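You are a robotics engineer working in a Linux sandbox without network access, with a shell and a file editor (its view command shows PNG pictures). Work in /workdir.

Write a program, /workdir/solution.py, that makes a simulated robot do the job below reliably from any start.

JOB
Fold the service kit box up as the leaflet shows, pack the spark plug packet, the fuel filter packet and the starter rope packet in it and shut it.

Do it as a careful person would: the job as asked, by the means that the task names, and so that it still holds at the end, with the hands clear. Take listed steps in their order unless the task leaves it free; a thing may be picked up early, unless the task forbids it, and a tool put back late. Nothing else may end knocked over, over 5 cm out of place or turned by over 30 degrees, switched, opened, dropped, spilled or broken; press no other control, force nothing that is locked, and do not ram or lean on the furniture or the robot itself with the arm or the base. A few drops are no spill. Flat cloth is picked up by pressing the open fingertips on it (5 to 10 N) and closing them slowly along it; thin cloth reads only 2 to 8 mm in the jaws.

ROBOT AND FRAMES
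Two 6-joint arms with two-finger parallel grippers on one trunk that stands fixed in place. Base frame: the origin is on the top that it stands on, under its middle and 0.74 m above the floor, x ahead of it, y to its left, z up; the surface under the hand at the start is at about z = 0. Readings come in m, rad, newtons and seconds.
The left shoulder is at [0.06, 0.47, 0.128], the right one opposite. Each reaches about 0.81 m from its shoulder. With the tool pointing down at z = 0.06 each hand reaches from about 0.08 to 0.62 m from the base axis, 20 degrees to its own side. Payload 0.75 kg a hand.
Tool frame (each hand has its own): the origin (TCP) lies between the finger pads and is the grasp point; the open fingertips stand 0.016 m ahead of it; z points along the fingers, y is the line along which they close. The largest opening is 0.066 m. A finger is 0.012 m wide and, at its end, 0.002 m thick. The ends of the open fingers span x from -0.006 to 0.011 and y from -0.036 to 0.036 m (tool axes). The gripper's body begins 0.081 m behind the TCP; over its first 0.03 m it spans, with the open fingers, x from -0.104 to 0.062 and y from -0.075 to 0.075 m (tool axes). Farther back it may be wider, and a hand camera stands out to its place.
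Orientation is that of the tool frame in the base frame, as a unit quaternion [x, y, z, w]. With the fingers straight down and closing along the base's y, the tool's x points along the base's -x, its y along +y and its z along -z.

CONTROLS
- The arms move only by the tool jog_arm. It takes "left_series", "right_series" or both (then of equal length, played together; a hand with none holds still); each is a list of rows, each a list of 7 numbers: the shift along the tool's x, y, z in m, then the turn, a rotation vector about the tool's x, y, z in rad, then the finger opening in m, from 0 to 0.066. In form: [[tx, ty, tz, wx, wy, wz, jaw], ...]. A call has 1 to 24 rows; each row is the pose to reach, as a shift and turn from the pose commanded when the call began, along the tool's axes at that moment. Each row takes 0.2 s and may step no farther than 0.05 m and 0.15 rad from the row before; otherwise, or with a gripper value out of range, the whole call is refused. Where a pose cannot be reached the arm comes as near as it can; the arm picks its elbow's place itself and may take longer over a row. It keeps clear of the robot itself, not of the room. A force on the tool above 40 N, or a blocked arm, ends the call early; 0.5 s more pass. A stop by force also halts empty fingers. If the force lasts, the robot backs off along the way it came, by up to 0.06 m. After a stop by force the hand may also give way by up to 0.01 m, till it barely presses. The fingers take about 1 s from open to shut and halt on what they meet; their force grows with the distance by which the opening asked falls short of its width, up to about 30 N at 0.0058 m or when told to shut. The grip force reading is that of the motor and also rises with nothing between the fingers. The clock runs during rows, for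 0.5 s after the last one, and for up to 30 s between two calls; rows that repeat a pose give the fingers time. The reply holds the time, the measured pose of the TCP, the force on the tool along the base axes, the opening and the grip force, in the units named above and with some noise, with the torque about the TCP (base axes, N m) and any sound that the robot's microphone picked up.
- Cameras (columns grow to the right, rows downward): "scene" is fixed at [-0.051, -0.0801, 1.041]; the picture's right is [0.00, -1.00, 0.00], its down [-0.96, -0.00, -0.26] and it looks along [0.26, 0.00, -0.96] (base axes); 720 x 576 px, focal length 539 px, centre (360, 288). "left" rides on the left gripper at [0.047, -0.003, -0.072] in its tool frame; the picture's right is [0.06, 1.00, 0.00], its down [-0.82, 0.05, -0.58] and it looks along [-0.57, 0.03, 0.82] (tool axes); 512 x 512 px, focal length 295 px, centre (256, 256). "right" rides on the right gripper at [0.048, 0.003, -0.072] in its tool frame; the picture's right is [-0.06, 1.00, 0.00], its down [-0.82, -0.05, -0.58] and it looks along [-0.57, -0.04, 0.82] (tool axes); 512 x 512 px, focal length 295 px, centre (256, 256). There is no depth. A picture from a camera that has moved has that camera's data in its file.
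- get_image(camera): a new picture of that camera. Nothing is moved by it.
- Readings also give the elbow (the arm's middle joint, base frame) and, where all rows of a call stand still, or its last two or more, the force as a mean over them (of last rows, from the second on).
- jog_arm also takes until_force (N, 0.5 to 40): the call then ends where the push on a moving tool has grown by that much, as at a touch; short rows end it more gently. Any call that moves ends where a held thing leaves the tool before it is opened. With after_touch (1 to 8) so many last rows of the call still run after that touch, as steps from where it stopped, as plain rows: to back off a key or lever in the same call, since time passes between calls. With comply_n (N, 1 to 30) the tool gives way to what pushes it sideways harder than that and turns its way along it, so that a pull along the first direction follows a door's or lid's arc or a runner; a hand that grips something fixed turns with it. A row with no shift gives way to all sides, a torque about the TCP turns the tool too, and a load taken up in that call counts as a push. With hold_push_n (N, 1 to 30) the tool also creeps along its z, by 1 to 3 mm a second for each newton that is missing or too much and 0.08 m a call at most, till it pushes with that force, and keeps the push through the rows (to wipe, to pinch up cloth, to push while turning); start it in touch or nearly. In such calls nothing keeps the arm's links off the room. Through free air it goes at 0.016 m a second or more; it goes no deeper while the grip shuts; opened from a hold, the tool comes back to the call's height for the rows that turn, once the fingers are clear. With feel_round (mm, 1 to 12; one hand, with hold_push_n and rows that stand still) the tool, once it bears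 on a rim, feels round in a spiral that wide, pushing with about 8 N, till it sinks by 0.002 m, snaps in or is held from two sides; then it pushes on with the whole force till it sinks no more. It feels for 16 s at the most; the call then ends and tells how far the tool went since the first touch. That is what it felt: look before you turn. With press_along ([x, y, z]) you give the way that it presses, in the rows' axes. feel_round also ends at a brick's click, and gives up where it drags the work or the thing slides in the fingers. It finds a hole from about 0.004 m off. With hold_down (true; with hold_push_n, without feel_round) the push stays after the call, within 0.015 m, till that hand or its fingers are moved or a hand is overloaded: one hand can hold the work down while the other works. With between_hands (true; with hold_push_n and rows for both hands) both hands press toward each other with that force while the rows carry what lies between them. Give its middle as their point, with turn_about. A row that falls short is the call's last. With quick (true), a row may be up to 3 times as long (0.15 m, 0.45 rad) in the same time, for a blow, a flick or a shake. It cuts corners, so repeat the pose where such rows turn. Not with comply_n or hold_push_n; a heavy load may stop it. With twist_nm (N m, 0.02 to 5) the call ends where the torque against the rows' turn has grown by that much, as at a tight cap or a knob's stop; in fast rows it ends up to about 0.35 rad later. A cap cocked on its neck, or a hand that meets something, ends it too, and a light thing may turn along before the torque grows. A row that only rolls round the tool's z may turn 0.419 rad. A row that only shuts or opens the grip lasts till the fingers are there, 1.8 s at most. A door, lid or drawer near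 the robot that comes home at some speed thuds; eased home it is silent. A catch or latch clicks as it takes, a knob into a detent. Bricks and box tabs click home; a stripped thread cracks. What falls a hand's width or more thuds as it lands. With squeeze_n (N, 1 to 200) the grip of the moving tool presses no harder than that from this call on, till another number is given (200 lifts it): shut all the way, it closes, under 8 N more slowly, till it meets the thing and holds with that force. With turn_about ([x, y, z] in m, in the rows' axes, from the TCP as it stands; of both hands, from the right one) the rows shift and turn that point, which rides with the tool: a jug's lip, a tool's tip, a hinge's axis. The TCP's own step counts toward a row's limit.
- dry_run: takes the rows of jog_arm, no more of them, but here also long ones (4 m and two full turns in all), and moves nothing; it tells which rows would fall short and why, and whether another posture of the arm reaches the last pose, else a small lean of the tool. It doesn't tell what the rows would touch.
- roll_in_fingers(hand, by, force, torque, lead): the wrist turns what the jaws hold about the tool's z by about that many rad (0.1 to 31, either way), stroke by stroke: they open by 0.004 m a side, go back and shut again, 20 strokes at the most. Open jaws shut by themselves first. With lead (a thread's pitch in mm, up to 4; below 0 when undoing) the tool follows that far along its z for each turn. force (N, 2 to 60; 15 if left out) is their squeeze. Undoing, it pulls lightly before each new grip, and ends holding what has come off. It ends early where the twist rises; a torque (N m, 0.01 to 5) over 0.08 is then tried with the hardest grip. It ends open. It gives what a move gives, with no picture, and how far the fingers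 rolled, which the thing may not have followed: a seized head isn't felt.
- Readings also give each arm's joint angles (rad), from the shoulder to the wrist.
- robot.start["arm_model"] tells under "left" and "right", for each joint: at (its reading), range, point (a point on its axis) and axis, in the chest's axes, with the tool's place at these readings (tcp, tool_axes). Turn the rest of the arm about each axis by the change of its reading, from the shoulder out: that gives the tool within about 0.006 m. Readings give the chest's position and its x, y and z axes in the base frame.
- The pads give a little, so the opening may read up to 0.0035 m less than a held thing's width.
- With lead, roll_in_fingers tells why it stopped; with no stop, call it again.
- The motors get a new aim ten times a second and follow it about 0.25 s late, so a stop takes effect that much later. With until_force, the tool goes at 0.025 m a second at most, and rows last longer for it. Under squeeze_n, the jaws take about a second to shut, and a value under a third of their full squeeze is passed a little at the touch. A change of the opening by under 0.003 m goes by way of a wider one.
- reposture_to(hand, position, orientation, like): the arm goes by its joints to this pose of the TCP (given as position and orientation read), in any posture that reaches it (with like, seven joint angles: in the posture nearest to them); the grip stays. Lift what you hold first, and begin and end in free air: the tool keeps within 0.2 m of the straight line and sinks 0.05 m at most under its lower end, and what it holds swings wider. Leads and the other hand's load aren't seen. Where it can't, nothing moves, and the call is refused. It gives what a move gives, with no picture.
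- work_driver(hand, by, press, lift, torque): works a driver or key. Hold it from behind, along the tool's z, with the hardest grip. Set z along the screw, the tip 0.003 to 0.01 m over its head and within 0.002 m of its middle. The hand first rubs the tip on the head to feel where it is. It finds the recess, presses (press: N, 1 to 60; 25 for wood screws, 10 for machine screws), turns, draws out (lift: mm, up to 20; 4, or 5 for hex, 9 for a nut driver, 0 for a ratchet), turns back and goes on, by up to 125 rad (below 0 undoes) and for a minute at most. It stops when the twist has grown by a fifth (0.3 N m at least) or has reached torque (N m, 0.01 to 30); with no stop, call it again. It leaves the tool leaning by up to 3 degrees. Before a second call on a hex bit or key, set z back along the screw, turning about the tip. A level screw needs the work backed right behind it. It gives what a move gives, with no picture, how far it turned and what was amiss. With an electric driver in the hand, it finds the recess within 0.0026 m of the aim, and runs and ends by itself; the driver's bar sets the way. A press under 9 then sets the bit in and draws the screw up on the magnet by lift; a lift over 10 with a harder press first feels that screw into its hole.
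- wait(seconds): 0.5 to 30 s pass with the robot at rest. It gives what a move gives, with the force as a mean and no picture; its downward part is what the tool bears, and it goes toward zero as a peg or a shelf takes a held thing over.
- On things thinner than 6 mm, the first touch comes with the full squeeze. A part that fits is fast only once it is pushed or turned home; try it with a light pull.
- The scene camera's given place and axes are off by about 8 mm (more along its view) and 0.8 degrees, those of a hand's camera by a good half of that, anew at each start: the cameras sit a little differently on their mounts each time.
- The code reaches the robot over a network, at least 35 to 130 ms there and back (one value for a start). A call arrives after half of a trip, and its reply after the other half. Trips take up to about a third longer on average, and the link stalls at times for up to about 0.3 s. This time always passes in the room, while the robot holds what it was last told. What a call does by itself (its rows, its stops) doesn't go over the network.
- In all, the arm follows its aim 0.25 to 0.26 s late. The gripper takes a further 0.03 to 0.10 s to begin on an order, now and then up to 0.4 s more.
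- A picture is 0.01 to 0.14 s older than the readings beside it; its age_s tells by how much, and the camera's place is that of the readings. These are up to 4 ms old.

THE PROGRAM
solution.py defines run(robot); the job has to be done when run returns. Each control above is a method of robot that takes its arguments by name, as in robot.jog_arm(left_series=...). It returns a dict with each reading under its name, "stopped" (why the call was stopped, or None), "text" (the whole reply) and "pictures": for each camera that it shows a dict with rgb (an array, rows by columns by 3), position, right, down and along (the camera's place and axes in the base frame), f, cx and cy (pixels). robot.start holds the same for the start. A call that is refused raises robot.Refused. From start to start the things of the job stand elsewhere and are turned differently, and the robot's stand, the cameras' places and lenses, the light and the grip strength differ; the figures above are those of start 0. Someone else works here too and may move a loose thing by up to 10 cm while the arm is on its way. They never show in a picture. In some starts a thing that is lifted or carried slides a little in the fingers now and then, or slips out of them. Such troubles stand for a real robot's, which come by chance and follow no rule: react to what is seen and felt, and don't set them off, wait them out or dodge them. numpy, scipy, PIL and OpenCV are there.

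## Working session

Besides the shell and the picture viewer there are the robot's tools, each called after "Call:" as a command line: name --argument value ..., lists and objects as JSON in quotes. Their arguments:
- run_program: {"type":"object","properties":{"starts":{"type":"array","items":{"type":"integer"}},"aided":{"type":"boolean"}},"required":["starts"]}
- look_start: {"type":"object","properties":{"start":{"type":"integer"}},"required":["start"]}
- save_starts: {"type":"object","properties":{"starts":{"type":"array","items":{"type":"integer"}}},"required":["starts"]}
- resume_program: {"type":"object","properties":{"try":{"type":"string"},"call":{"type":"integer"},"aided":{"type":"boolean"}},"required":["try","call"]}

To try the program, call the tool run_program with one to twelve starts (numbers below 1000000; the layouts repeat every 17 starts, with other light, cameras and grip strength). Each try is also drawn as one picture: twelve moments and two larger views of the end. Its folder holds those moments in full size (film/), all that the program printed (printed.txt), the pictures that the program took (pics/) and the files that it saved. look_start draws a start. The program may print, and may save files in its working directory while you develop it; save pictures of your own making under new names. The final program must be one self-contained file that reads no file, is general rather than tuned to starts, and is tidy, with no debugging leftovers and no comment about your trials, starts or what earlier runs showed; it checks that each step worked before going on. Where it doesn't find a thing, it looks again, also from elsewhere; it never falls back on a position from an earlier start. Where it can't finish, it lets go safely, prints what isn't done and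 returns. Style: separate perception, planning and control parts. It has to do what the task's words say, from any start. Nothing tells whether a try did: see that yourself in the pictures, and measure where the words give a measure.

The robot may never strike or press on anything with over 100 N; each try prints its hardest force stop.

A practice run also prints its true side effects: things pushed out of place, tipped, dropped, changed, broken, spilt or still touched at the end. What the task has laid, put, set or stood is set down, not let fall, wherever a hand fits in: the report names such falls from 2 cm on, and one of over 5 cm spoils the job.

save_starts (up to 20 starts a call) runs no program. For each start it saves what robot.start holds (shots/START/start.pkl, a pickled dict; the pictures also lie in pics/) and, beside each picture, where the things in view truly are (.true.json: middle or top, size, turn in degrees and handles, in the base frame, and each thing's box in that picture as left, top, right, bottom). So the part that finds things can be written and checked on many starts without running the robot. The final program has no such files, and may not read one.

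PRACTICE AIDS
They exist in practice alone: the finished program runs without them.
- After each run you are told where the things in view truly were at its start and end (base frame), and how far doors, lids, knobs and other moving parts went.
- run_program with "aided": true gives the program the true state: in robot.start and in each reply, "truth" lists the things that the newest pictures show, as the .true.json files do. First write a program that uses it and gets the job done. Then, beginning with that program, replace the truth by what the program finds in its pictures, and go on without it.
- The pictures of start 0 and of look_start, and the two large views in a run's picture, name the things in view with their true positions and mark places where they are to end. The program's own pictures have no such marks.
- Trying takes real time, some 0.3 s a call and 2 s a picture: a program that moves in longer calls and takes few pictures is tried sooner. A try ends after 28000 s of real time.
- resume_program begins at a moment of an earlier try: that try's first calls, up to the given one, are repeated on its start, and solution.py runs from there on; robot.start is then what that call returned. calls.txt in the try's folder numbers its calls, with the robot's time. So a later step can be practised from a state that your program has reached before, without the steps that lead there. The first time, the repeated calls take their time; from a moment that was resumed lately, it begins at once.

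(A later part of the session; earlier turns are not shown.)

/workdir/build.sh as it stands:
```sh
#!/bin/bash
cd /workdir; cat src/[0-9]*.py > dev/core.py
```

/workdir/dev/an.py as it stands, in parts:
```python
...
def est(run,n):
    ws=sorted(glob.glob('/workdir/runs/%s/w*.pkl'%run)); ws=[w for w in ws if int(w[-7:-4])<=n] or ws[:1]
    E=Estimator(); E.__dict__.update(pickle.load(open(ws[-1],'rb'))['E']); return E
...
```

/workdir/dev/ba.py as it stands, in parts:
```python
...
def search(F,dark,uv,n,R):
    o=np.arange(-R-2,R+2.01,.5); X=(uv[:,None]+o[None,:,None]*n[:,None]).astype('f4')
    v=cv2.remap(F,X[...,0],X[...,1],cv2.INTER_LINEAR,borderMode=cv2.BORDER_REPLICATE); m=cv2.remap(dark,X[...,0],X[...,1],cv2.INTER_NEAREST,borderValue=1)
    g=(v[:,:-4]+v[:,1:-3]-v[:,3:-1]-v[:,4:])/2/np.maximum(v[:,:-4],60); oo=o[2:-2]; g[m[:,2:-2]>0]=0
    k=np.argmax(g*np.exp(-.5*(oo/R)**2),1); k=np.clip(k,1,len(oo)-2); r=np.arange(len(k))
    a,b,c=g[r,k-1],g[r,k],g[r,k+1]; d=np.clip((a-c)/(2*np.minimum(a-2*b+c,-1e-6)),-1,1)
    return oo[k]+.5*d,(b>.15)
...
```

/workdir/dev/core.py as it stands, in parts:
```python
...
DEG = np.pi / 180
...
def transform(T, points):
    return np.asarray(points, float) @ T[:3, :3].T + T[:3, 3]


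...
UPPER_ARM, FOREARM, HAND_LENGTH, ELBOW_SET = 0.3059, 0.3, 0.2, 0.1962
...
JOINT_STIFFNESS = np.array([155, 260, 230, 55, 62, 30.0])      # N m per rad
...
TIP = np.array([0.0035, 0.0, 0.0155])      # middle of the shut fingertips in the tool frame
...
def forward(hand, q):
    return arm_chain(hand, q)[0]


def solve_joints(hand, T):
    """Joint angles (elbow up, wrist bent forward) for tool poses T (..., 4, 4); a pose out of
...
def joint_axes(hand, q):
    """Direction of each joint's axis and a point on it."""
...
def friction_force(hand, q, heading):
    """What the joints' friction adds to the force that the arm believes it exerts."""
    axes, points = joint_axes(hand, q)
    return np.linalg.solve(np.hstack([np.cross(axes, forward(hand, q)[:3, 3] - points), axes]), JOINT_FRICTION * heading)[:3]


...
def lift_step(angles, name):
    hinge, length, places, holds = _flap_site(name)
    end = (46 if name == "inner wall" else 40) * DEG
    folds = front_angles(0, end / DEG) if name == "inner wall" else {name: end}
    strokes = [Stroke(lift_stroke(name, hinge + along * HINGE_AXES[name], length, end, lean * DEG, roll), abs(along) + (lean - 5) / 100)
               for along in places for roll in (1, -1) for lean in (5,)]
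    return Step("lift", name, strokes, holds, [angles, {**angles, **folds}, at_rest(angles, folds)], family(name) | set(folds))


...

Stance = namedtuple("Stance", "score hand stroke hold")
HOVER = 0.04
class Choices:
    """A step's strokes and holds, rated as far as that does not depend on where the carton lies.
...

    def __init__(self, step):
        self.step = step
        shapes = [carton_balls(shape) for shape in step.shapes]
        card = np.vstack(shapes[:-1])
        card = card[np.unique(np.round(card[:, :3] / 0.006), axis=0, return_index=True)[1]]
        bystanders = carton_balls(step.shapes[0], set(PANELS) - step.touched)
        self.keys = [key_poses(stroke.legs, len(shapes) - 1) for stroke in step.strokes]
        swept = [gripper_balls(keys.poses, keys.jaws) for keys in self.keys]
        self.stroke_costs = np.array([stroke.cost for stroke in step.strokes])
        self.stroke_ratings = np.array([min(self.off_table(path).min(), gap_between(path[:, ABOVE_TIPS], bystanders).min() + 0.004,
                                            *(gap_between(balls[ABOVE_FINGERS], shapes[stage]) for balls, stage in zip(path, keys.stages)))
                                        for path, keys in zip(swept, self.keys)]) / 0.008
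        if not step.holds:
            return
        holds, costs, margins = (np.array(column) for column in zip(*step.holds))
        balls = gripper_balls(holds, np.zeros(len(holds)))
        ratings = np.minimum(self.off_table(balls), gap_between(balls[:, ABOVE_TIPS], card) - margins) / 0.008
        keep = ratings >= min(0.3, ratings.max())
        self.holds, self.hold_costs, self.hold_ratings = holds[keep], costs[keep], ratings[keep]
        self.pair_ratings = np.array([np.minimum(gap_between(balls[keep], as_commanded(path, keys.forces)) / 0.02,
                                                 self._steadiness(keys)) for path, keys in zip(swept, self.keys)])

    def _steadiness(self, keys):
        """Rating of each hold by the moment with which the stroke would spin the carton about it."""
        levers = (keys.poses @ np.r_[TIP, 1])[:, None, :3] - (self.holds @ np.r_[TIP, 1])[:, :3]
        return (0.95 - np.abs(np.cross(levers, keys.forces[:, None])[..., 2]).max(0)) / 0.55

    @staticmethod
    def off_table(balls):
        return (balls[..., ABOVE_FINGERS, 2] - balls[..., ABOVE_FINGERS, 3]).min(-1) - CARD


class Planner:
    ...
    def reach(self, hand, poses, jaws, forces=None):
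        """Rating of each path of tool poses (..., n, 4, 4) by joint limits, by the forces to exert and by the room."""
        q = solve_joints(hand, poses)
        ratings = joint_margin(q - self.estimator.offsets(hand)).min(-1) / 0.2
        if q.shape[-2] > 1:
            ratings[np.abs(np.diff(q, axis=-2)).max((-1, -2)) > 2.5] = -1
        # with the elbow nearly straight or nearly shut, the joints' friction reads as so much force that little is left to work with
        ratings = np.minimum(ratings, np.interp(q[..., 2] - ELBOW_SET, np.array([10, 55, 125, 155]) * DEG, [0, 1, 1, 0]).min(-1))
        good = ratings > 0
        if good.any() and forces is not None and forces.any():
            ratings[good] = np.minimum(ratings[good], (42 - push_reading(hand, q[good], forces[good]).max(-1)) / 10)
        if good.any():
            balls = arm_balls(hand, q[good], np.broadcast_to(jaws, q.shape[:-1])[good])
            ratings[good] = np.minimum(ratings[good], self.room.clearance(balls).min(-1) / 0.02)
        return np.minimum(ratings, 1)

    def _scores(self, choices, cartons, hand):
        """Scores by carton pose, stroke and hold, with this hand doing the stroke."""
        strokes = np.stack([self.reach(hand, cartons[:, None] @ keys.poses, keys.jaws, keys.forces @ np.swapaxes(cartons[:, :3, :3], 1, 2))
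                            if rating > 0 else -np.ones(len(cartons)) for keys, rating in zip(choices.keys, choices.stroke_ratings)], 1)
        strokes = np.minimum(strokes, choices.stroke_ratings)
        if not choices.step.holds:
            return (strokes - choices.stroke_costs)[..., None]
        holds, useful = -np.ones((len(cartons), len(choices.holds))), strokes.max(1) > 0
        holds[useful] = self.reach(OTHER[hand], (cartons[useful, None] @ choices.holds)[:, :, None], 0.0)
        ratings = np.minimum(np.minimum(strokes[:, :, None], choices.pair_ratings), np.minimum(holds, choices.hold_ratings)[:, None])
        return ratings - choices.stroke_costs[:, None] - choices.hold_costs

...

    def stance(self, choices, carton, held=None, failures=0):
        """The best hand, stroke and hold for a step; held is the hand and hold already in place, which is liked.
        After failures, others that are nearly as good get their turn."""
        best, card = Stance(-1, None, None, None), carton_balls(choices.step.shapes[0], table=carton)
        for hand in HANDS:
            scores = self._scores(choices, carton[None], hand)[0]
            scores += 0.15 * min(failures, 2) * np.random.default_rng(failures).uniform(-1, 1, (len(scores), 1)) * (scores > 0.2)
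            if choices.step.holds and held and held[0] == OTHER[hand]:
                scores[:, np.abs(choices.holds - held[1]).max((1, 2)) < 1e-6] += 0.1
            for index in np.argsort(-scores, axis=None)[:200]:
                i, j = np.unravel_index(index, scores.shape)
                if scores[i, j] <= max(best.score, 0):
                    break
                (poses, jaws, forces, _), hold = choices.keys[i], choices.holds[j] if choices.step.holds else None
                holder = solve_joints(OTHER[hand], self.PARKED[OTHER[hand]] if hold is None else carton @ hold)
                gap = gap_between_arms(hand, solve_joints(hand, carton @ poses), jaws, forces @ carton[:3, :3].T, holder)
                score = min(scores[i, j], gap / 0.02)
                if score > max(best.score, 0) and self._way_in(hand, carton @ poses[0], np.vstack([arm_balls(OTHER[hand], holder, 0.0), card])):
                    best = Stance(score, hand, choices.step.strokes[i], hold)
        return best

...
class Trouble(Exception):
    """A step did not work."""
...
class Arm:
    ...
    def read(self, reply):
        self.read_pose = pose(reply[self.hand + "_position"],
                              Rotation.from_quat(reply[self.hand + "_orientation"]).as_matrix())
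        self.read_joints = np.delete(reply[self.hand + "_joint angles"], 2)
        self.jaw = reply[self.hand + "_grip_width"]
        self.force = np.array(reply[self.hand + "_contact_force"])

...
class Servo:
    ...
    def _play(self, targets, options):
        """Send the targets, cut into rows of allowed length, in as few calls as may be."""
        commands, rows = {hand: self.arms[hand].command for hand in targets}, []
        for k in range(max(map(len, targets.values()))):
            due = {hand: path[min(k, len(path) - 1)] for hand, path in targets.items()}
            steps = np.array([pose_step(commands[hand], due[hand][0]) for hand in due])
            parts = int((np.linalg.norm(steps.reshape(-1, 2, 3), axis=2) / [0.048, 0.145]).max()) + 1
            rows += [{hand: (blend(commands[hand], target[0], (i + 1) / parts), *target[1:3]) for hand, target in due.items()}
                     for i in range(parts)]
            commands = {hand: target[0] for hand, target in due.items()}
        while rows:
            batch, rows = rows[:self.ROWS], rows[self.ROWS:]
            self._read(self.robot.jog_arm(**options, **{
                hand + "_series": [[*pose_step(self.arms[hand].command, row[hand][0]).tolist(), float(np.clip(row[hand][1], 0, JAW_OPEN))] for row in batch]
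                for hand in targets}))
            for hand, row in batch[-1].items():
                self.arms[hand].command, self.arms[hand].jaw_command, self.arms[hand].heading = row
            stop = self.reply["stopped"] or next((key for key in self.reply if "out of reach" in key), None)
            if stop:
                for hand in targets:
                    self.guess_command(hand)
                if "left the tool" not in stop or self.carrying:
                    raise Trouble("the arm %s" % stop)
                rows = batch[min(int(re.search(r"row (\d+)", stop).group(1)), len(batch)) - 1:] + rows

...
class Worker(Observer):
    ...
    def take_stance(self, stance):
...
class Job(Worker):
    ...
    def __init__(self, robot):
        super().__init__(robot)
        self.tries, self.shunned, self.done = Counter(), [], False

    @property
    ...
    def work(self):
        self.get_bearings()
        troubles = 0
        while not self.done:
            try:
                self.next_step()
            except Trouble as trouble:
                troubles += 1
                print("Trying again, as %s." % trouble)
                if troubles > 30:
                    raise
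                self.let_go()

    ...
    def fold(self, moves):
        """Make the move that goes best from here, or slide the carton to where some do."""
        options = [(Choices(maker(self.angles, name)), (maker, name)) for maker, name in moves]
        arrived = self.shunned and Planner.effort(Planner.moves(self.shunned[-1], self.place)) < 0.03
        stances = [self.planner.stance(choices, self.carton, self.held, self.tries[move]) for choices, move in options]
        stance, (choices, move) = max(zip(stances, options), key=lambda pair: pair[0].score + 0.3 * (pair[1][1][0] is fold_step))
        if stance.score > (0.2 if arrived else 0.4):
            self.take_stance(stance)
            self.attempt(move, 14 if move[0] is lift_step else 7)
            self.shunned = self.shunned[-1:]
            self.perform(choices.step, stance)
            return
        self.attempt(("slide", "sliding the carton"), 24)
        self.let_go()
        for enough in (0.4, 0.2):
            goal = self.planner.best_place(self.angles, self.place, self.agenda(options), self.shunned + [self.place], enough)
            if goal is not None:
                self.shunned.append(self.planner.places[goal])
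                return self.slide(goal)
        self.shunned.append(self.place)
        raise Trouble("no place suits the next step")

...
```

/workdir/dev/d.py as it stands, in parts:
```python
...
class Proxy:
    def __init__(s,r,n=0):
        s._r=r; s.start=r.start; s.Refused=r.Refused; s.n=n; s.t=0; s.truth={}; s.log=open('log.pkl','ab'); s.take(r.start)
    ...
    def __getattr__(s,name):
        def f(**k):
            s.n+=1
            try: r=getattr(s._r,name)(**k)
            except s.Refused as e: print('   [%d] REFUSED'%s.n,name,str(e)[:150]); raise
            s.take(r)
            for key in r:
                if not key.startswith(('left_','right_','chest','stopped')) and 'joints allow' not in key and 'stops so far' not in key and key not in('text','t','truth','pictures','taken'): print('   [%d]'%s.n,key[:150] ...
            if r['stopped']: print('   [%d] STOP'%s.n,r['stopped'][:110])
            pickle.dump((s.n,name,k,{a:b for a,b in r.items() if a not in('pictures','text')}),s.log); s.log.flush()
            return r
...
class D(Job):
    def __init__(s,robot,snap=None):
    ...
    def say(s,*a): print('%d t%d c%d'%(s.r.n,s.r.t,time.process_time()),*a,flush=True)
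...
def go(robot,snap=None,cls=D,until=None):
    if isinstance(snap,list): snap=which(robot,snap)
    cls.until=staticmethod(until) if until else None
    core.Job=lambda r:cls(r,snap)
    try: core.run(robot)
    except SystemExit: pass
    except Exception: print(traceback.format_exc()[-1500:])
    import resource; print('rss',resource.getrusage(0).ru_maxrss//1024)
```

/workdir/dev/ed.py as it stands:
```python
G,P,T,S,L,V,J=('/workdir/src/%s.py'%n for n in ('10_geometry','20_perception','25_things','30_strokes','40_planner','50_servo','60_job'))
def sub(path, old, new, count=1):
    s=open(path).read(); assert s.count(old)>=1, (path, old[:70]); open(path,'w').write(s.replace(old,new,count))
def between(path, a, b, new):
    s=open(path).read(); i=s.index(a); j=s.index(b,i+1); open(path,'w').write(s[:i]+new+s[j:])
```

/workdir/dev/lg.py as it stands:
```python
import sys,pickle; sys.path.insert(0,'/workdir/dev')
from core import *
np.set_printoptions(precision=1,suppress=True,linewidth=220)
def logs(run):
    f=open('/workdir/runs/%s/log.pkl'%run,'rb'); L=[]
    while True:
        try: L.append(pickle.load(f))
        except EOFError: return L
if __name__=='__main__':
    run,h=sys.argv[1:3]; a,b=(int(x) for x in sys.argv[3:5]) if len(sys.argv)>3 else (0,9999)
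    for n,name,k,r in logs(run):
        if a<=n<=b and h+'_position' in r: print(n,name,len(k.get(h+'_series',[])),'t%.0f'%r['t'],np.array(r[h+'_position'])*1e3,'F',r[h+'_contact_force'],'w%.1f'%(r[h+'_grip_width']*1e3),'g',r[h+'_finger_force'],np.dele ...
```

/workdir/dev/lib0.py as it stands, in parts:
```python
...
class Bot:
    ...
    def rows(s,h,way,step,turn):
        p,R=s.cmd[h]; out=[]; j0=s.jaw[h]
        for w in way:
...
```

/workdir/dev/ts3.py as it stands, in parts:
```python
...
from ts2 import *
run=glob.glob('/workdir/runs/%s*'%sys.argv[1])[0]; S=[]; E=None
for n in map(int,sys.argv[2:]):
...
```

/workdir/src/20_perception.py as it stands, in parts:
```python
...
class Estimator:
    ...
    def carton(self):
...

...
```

```bash
cd /workdir/dev; grep -v "STOP\|Trying" ../runs/076_start1/printed.txt | head -20| cut -c1-150; python3 an.py 076_start1 297 305 | cut -c1-190;  python3 an.py 076_start2 341 346 | cut -c1-190; grep -h "LIFT" ../runs/076_start[0347]/printed.txt | cut -c1-100
```

```text
6 t7 c3    look failed scene
36 t83 c13 BEARINGS box [ 155. -147.   98.] e[0. 3. 0.] leaf [5. 7.] ('spar', [204.0, 151.0], '[-2.  5.]') ('fuel', [71.0, 84.0], '[-3.  4.]') ('star'
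46 t103 c14 CARRY starter rope @38 l lean0 [491. 197.] ->  [328. 440.  30.] [-5.  4.]
57 t127 c15 CARRY fuel filter @48 l lean16 [73. 80.] ->  [417. 439.  29.] [-6.  4.]
57 t127 c15    sight spark plug
68 t157 c16    sight spark plug
82 t183 c16 CARRY spark plug @72 l lean0 [201. 150.] ->  [332. 532.  -1.] [-5.  5.]
97 t213 c18 LIFT LS @89 r 0.77/0.03 (2) -> LS13 e[ 1.  2. -0.]
112 t246 c21 FOLD LS @100 r 0.82/0.13 (2) -> LS83 LFE-18 LBE-18 e[0. 2. 1.]
137 t301 c24 FOLD LS @123 r 0.90/0.13 (3) -> LS87 LFE-30 LBE-31 e[1. 2. 0.]
158 t341 c26 LIFT RS @146 l 0.78/0.00 (3) ->  e[-1.  1.  0.]
180 t383 c28 LIFT RS @168 l 0.91/0.00 (3) ->  e[0. 1. 0.]
201 t423 c29 LIFT RS @190 l 0.87/0.03 (2) ->  e[-0.  1.  0.]
223 t464 c31 LIFT RS @211 l 0.75/0.03 (3) ->  e[1. 1. 0.]
245 t504 c33 LIFT RS @234 l 0.78/0.03 (2) ->  e[1. 2. 0.]
266 t543 c34 LIFT RS @254 l 0.94/0.00 (3) ->  e[ 0.  1. -0.]
289 t588 c36 LIFT RS @277 l 0.94/0.03 (3) ->  e[-0.  2.  1.]
310 t633 c38 LIFT RS @297 l 0.98/0.00 (3) ->  e[0. 1. 1.]
333 t677 c40 LIFT RS @320 l 1.01/0.00 (3) ->  e[0. 1. 1.]
355 t719 c42 LIFT RS @343 l 0.94/0.03 (3) ->  e[0. 1. 1.]
298 l4 [154.   2.   7.][91.  1. 13.] F[ 1.  1. -4.] box[-1.  1.  0.]    
299 l9 [143.   3.   1.][78.  3.  7.] F[-1.  0. -2.] | r9 [-45.  36.   4.] F[ 2. -1. -5.] box[-1.  1. -1.]   in row 9 (left hand): the force  
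300 l1 [144.   3.   1.][78.  3.  8.] F[-16.   1.   3.] box[-1.  1. -1.]    
301 l4 [145.   3.  40.][79.  3. 47.] F[-1.  1.  7.] box[-1.  1. -1.]    
302 l5 [144.   4.  89.][78.  3. 97.] F[-2.  0.  8.] box[-1.  1. -1.]    
303 r6 [-44.  35.  52.] F[1. 1. 8.] box[-1.  1. -1.]    
304  box[-1.  1. -1.]    
305 l24 [255. -11. 237.][229.  50. 236.] F[ 0. -1. -6.] box[-1.  1. -1.]    
342 r4 [152.  -2.   5.][91. -2. 11.] F[ 3. -1. -5.] box[-0. -2. -0.]    
343 l10 [-46.  31.   6.] F[ 1. -1. -4.] | r10 [142.  -2.   0.][76. -1.  6.] F[ 8. -2. -3.] box[-1. -1. -0.]   in row 10 (right hand): the forc 
344 r1 [142.  -2.   1.][77. -2.  6.] F[ 3. -3. -2.] box[-1. -1. -0.]    
345 r4 [142.  -5.  41.][77. -4. 48.] F[-2.  0.  8.] box[-1. -1. -0.]    
346 r5 [141.  -6.  93.][ 75.  -5. 101.] F[-2.  0.  8.] box[-1. -1. -0.]    
92 t195 c18 LIFT RS @84 r 0.68/0.03 (2) -> RS12 e[ 2. -1.  0.]
130 t289 c24 LIFT LS @122 r 0.48/0.03 (2) -> LS14 e[ 2. -1. -0.]
268 t643 c58 LIFT IW @260 l 0.94/0.00 (2) -> IW19(23) e[ 3.  1. -0.]
86 t205 c17 LIFT LS @78 r 0.90/0.00 (2) -> LS15 e[ 4. -1. -0.]
116 t280 c21 LIFT RS @108 r 0.74/0.03 (2) -> RS11 e[ 4. -0. -1.]
245 t601 c51 LIFT IW @237 l 0.94/0.00 (2) -> IW14(18) e[ 8. -5. -0.]
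84 t188 c19 LIFT RS @76 r 0.94/0.00 (2) -> RS15 e[-1. -4. -0.]
114 t267 c24 LIFT LS @105 r 0.79/0.00 (2) -> LS13 e[ 1. -3. -0.]
246 t583 c63 LIFT IW @237 r 0.89/0.00 (2) -> IW19 e[ 3. -3. -1.]
83 t184 c17 LIFT LS @75 r 0.68/0.03 (2) -> LS13 e[0. 3. 1.]
130 t309 c36 LIFT RS @122 r 0.90/0.00 (2) -> LS88 LBE-50(-37) RS13 e[-1.  2.  1.]
246 t602 c69 LIFT IW @238 l 0.72/0.02 (2) -> WT1(4) IW25(22) e[-1.  2.  0.]
```

```bash
cd /workdir/dev; cat lg.py | head -20; cat > fs.py <<'EOF'
# fs.py run... : every force stop with posture and predicted friction
from an import *
np.set_printoptions(precision=1)
for run in sys.argv[1:]:
    prev=None; seen=0
    for n,name,k,r in logs(run):
        if r.get('stopped') and 'force' in r['stopped'] and seen<5:
            seen+=1; h='left' if 'left hand' in r['stopped'] else 'right'; q=np.delete(r[h+'_joint angles'],2); E=est(run,n); C=E.carton[:3,:3]
            row=int(re.search(r'row (\d+)',r['stopped']).group(1)); rows=np.array(k[h+'_series']); R=Rotation.from_quat(prev[h+'_orientation']).as_matrix()
            ax,pt=joint_axes(h,q); Jv=np.cross(ax,transform(forward(h,q),TIP)-pt); K=np.linalg.inv(Jv.T@np.diag(1/JOINT_STIFFNESS)@Jv)
            print(run,n,h,'row',row,'/',len(rows),'bend %.0f'%((q[2]-ELBOW_SET)/DEG),'K',np.diag(C.T@K@C)/1e3,'moved',C.T@(np.array(r[h+'_position'])-prev[h+'_position'])*1e3,'cmd',C.T@R@rows[row-1,:3]*1e3,
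              'fric',[np.round(C.T@friction_force(h,q,np.array([0,a,b,0,0,0]))).tolist() for a,b in((1,-1),(1,1))], r['stopped'][50:110])
        if 'left_position' in r: prev=r
EOF
python3 fs.py 076_start1 076_start2 076_start0 076_start3 076_start4 076_start7; python3 an.py 076_start1 146 150;  python3 an.py 076_start1 89 93; python3 an.py 076_start4 76 80
```

```text
import sys,pickle; sys.path.insert(0,'/workdir/dev')
from core import *
np.set_printoptions(precision=1,suppress=True,linewidth=220)
def logs(run):
    f=open('/workdir/runs/%s/log.pkl'%run,'rb'); L=[]
    while True:
        try: L.append(pickle.load(f))
        except EOFError: return L
if __name__=='__main__':
    run,h=sys.argv[1:3]; a,b=(int(x) for x in sys.argv[3:5]) if len(sys.argv)>3 else (0,9999)
    for n,name,k,r in logs(run):
        if a<=n<=b and h+'_position' in r: print(n,name,len(k.get(h+'_series',[])),'t%.0f'%r['t'],np.array(r[h+'_position'])*1e3,'F',r[h+'_contact_force'],'w%.1f'%(r[h+'_grip_width']*1e3),'g',r[h+'_finger_force'],np.delete(r[h+'_joint angles'],2).round(2).tolist(),r['stopped'] or '')
076_start1 103 right row 10 / 10 bend 123 K [2.  0.6 2.3] moved [ 3.5  0.9 -6.3] cmd [  5.1   1.3 -17.3] fric [[7.0, -12.0, -5.0], [-0.0, 0.0, -9.0]] ool passed its limit at 40 N (the readings are from after th
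076_start1 126 right row 3 / 3 bend 122 K [2.  0.6 2.3] moved [ 4.3 -0.  -6.6] cmd [  7.7  -5.  -11.7] fric [[7.0, -12.0, -6.0], [-0.0, 1.0, -9.0]] ol passed its limit at 40 N (the readings are from after the
076_start1 148 left row 9 / 9 bend 70 K [1.1 0.4 1. ] moved [-11.3   0.7  -5. ] cmd [-29.7  -5.6   6. ] fric [[-20.0, 1.0, -2.0], [3.0, -0.0, -6.0]] l passed its limit at 40 N (the readings are from after the 
076_start1 170 left row 10 / 10 bend 70 K [1.1 0.4 1. ] moved [-13.4  -1.5  -5.5] cmd [-29.5  -1.1   5.8] fric [[-20.0, 1.0, -2.0], [3.0, -0.0, -6.0]] ol passed its limit at 40 N (the readings are from after the
076_start1 192 left row 9 / 9 bend 70 K [1.1 0.4 1. ] moved [-13.3  -0.1  -1.7] cmd [-29.3  -0.2   5.7] fric [[-20.0, -0.0, -2.0], [3.0, 0.0, -6.0]] l passed its limit at 40 N (the readings are from after the 
076_start2 133 left row 9 / 9 bend 117 K [1.9 0.8 2.2] moved [ 2.  -1.3 -4.1] cmd [  2.3  -1.2 -13.3] fric [[8.0, 12.0, -5.0], [-0.0, -1.0, -9.0]] l passed its limit at 40 N (the readings are from after the 
076_start2 154 left row 3 / 3 bend 116 K [1.9 0.8 2.2] moved [ 3.6 -0.1 -5.2] cmd [  4.2  -2.5 -16.3] fric [[8.0, 12.0, -5.0], [-0.0, -1.0, -9.0]] l passed its limit at 40 N (the readings are from after the 
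076_start2 175 right row 9 / 9 bend 74 K [1.  0.5 1.1] moved [-9.8 -0.8 -5.2] cmd [-30.7  -2.    5.2] fric [[-18.0, 4.0, -2.0], [3.0, -1.0, -6.0]] ol passed its limit at 40 N (the readings are from after the
076_start2 196 right row 10 / 10 bend 74 K [1.  0.5 1.1] moved [-10.1  -1.5  -6.6] cmd [-30.6  -2.1   5. ] fric [[-18.0, 4.0, -2.0], [3.0, -1.0, -6.0]] ool passed its limit at 40 N (the readings are from after th
076_start2 217 right row 10 / 10 bend 75 K [1.1 0.5 1.1] moved [-11.7  -0.3  -7.7] cmd [-31.   -1.8   5.8] fric [[-18.0, 3.0, -2.0], [3.0, -0.0, -6.0]] ool passed its limit at 40 N (the readings are from after th
076_start0 97 right row 10 / 10 bend 120 K [1.4 0.7 2.4] moved [-4.3  0.5 -6.5] cmd [ -5.4   0.7 -16.1] fric [[0.0, -14.0, -5.0], [-0.0, 1.0, -9.0]] ool passed its limit at 40 N (the readings are from after th
076_start3 121 right row 9 / 9 bend 125 K [2.2 0.7 2.1] moved [-3.3 -0.8 -4.4] cmd [ -2.8   0.2 -12.5] fric [[-2.0, -13.0, -7.0], [0.0, 1.0, -10.0]] ol passed its limit at 40 N (the readings are from after the
076_start3 394 left row 15 / 23 bend 79 K [0.7 1.  0.9] moved [-0.3 28.9  3.5] cmd [ 11.5  19.9 -36.7] fric [[-16.0, 8.0, -3.0], [2.0, -1.0, -6.0]] ol passed its limit at 40 N (the readings are from after the
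076_start4 140 left row 10 / 10 bend 111 K [2.  0.7 1.8] moved [ 4.  -0.5 -6. ] cmd [  4.1   2.  -19.5] fric [[10.0, -11.0, -4.0], [-1.0, 1.0, -8.0]] ol passed its limit at 40 N (the readings are from after the
076_start4 405 left row 14 / 14 bend 112 K [1.3 1.2 2.1] moved [ 3.3 -0.1  6.2] cmd [0. 0. 0.] fric [[13.0, -7.0, -4.0], [-1.0, 0.0, -8.0]] ol passed its limit at 48 N (the readings are from after the
076_start7 284 right row 10 / 10 bend 116 K [0.6 1.6 2. ] moved [-0.1  0.2  0.3] cmd [-2.   6.3 -7.6] fric [[13.0, -5.0, -6.0], [-2.0, 1.0, -8.0]] ool passed its limit at 44 N (the readings are from after th
076_start7 339 right row 11 / 11 bend 115 K [0.6 1.6 1.9] moved [-0.1 -0.3  0.8] cmd [-0.5  9.2 -8.1] fric [[13.0, -4.0, -6.0], [-2.0, 1.0, -8.0]] ool passed its limit at 47 N (the readings are from after th
076_start7 364 left row 15 / 24 bend 68 K [1.6 0.6 0.7] moved [-6.7 21.8  6.1] cmd [  2.7  28.4 -40.5] fric [[-20.0, 1.0, -1.0], [3.0, -0.0, -6.0]] ol passed its limit at 41 N (the readings are from after the
076_start7 406 left row 16 / 23 bend 67 K [1.6 0.6 0.7] moved [-6.1 22.   5.9] cmd [  4.7  32.5 -19. ] fric [[-20.0, 1.0, -1.0], [3.0, -0.0, -6.0]] ol passed its limit at 46 N (the readings are from after the
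147 l4 [153.   2.   6.][92.  1. 12.] F[ 4.  0. -5.] box[-2.  2. -0.]    
148 l9 [144.   3.   1.][78.  2.  7.] F[ 0.  1. -2.] | r9 [-45. -34.   4.] F[-1.  2. -5.] box[-2.  1. -0.]   in row 9 (left hand): the force  
149 l1 [144.   2.   3.][78.  2.  9.] F[ 2. -1.  7.] box[-2.  1. -0.]  RS2  
150 l4 [144.   1.  42.][78. -0. 50.] F[-2. -1.  8.] box[-2.  1. -0.]    
90 r4 [-92. -29.  10.][-154.  -29.    5.] F[ 1.  1. -6.] box[-3.  0. -1.]    
91 l10 [44.  2.  5.] F[ -7.   1. -24.] | r10 [-79. -31.   6.][-144.  -30.    0.] F[ 28. -14. -13.] box[-3.  0. -1.]    
92 l17 [43.  1.  5.] F[ -6.   1. -24.] | r17 [-68. -35.  36.][-133.  -35.   30.] F[21. -1.  0.] box[-1. -2.  1.]  LS38  
93 l6 [43.  1.  5.] F[ 23.   2. -23.] | r6 [-81. -34.  71.][-143.  -33.   65.] F[-2. -1.  9.] box[-1. -2.  1.]  LS14  
77 r4 [87.  0. 11.][149.   1.   5.] F[-1.  0. -3.] box[-3.  3.  1.]    
78 l9 [-45.   0.   4.] F[ 13.  -1. -17.] | r9 [77. -0.  6.][141.   0.   0.] F[-13.   1.  -8.] box[-3.  3. -0.]    
79 l17 [-46.   1.   3.] F[ 12.  -2. -21.] | r17 [66.  0. 37.][130.   0.  31.] F[-13.   2.   0.] box[-4.  4. -0.]  RS41  
80 l6 [-46.   1.   3.] F[  3.   0. -18.] | r6 [81.  1. 70.][142.   1.  64.] F[1. 0. 8.] box[-4.  4. -0.]  RS16  
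```

```bash
cd /workdir
cat > /tmp/e.py <<'EOF'
import sys; sys.path.insert(0,'dev')
from ed import *
sub(S,'''    end = (46 if name == "inner wall" else 40) * DEG
''','''    end = (29 if name == "inner wall" else 40) * DEG       # bent farther now, the inner wall's upper crease would later take all of the roll
''')
sub(L,'''    def __init__(self, step):
        self.step = step
''','''    def __init__(self, step, failures=()):
        """failures are the hands and postures with which the step has been tried in vain."""
        self.step, self.failures = step, failures
''')
sub(L,'''    @staticmethod
    def off_table(''','''    def posture(self, hand, number, cartons):
        """The joint angles halfway through a stroke."""
        poses = self.keys[number].poses
        return solve_joints(hand, cartons @ poses[len(poses) // 2])

    def costs(self, hand, cartons):
        """By carton pose and stroke; what is like a failure costs more."""
        costs = np.tile(self.stroke_costs, (len(cartons), 1))
        for failed in (posture for who, posture in self.failures if who == hand):
            away = np.stack([self.posture(hand, k, cartons) - failed for k in range(len(self.keys))], 1)
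            costs += 0.2 * np.exp(-away ** 2 @ [3, 5, 5, 1, 1, 0.05])
        return costs

    @staticmethod
    def off_table(''')
sub(L,'return (strokes - choices.stroke_costs)[..., None]','return (strokes - choices.costs(hand, cartons))[..., None]')
sub(L,'return ratings - choices.stroke_costs[:, None] - choices.hold_costs','return ratings - choices.costs(hand, cartons)[..., None] - choices.hold_costs')
sub(L,'(42 - push_reading','(40 - push_reading')
sub(L,'''carton, held=None, failures=0):
        """The best hand, stroke and hold for a step; held is the hand and hold already in place, which is liked.
        After failures, others that are nearly as good get their turn."""
        best, card = Stance(-1, None, None, None)''','''carton, held=None):
        """The best hand, stroke and hold for a step; held is the hand and hold already in place, which is liked."""
        best, card = Stance(-1, None, None, None, None)''')
sub(L,'''            scores += 0.15 * min(failures, 2) * np.random.default_rng(failures).uniform(-1, 1, (len(scores), 1)) * (scores > 0.2)
''','')
sub(L,'"score hand stroke hold")','"score hand stroke hold posture")')
sub(L,'choices.step.strokes[i], hold)','choices.step.strokes[i], hold, choices.posture(hand, i, carton))')
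sub(J,'''self.tries, self.shunned, self.done = Counter(), [], False''','''self.tries, self.shunned, self.done = Counter(), [], False
        self.postures = {}          # for each move, the hands and postures with which it has been tried''')
sub(J,'''options = [(Choices(maker(self.angles, name)), (maker, name)) for maker, name in moves]''','''options = [(Choices(maker(self.angles, name), self.postures.get((maker, name), ())), (maker, name)) for maker, name in moves]''')
sub(J,'''self.planner.stance(choices, self.carton, self.held, self.tries[move]) for choices, move in options]''','''self.planner.stance(choices, self.carton, self.held) for choices, _ in options]''')
sub(J,'''            self.take_stance(stance)
''','''            self.postures.setdefault(move, []).append((stance.hand, stance.posture))
            self.take_stance(stance)
''')
sub(J,'''print("Trying again, as %s." % trouble)''','''print("Trying again, as %s." % trouble)''')
sub(V,'''raise Trouble("the arm %s" % stop)''','''raise Trouble("the arm %s" % re.split(r" \\(the|;", stop)[0])''')
sub('dev/d.py',"if r['stopped']: print('   [%d] STOP'%s.n,r['stopped'][:110])","if r['stopped'] and 'force' not in r['stopped']: print('   [%d] STOP'%s.n,r['stopped'][8:60])")
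EOF
python3 /tmp/e.py; ./build.sh; for s in 0 3 4 7; do grep -B1 "LIFT IW" runs/076_start$s/printed.txt | cut -c1-60; done; ls runs/076_start1/snap1[2-5]*
```

```text
250 t601 c54 PINCH RBE @240 l 0.90/0.10 (2) -> RBE83 e[3. 0.
268 t643 c58 LIFT IW @260 l 0.94/0.00 (2) -> IW19(23) e[ 3. 
227 t558 c47 PINCH RBE @217 l 0.90/0.10 (2) -> RBE83 e[ 7. -
245 t601 c51 LIFT IW @237 l 0.94/0.00 (2) -> IW14(18) e[ 8. 
228 t540 c59 PINCH RBE @218 l 0.56/0.10 (2) -> RBE81 e[ 2. -
246 t583 c63 LIFT IW @237 r 0.89/0.00 (2) -> IW19 e[ 3. -3. 
228 t561 c65 PINCH RFE @217 l 0.90/0.10 (2) -> RFE83 e[-0.  
246 t602 c69 LIFT IW @238 l 0.72/0.02 (2) -> WT1(4) IW25(22)
runs/076_start1/snap137.pkl
runs/076_start1/snap158.pkl
```

```bash
cd /workdir; ls -l --time-style=full-iso runs/076_start*/printed.txt runs/076_start*/snap0.pkl runs/076_start*/w00[0-9].pkl 2>/dev/null | awk '{print $7,$9}' | cut -c1-8,19-
```

```text
04:30:47 runs/076_start0/printed.txt
04:11:57 runs/076_start0/w005.pkl
04:12:00 runs/076_start0/w006.pkl
04:12:08 runs/076_start0/w008.pkl
04:27:01 runs/076_start1/printed.txt
04:11:39 runs/076_start1/w005.pkl
04:11:44 runs/076_start1/w006.pkl
04:11:55 runs/076_start1/w008.pkl
04:27:41 runs/076_start2/printed.txt
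04:11:57 runs/076_start2/w005.pkl
04:12:00 runs/076_start2/w006.pkl
04:12:08 runs/076_start2/w008.pkl
04:30:12 runs/076_start3/printed.txt
04:11:39 runs/076_start3/w005.pkl
04:11:44 runs/076_start3/w006.pkl
04:11:54 runs/076_start3/w008.pkl
04:30:51 runs/076_start4/printed.txt
04:11:38 runs/076_start4/w005.pkl
04:11:43 runs/076_start4/w006.pkl
04:11:54 runs/076_start4/w008.pkl
04:32:17 runs/076_start7/printed.txt
04:11:39 runs/076_start7/w005.pkl
04:11:44 runs/076_start7/w006.pkl
04:11:56 runs/076_start7/w008.pkl
```

```bash
cd /workdir; python3 - <<'EOF'
import sys; sys.path.insert(0,'dev')
from ed import *
s=open('dev/d.py').read(); i=s.index('    try: core.run(robot)')
open('dev/d.py','w').write(s[:i]+'''    with open('say.txt','w',buffering=1) as f, contextlib.redirect_stdout(f):
        try: core.run(robot)
        except SystemExit: pass
        except Exception: print(traceback.format_exc()[-1500:])
    print(open('say.txt').read().splitlines()[-1][:100])
''')
EOF
cat > dev/sm.py <<'EOF'
# sm.py run_prefix [all]: condensed logs
import sys,glob,re
for d in sorted(glob.glob('/workdir/runs/%s*'%sys.argv[1])):
    try: L=open(d+'/say.txt').read().splitlines()
    except OSError: continue
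    out=[]
    for l in L:
        m=re.match(r'(\d+) t(\d+) c(\d+) (.*)',l)
        if not m:
            l=l.strip().replace('Trying again, as ','!').replace('the force on the tool passed its limit at ','').replace('the arm stopped in ','')
            if 'left the t' not in l and 'held th' not in l: out.append('{%s}'%l[:110]); 
            continue
        n,t,c,l=m.groups(); w=l.split()
        if w[0]=='BEARINGS' or w[0] in('drag','sight'): out.append({'B':'','d':'d','s':'s'}[w[0][0]]); continue
        if w[0]=='SLIDE': out.append('SLIDE@%s'%n); continue
        if w[0]=='CARRY': out.append('C%s%s'%(w[1][:2],'in'*(' in ' in l))); continue
        k=re.match(r'(\w+) (\w+) @(\d+) (\w) ([\d.]+)/[\d.]+ \((\d+)\) -> (.*?) ?e\[',l)
        if k:
            kind,p,a,h,sc,v,f=k.groups()
            keep=[x for x in f.split() if re.match(r'[A-Za-z]+',x).group()==p or p in('IW','lid') and re.match('FW|WT|BW|flap',x) or '(' in x and '~' not in x and not re.match('[LR]FE',x)]
            out.append('%s@%s%s%s:%s'%(kind.lower()[:4],a,h,'/%s'%v*(int(v)>3),','.join(keep) or p+'0'))
        else: out.append('<%s %s>'%(n,l.strip()[:40]))
    print(d[14:],'t%s c%s:'%(t,c),re.sub(' +',' ',' '.join(out)))
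EOF
```

```text
(no output)
```

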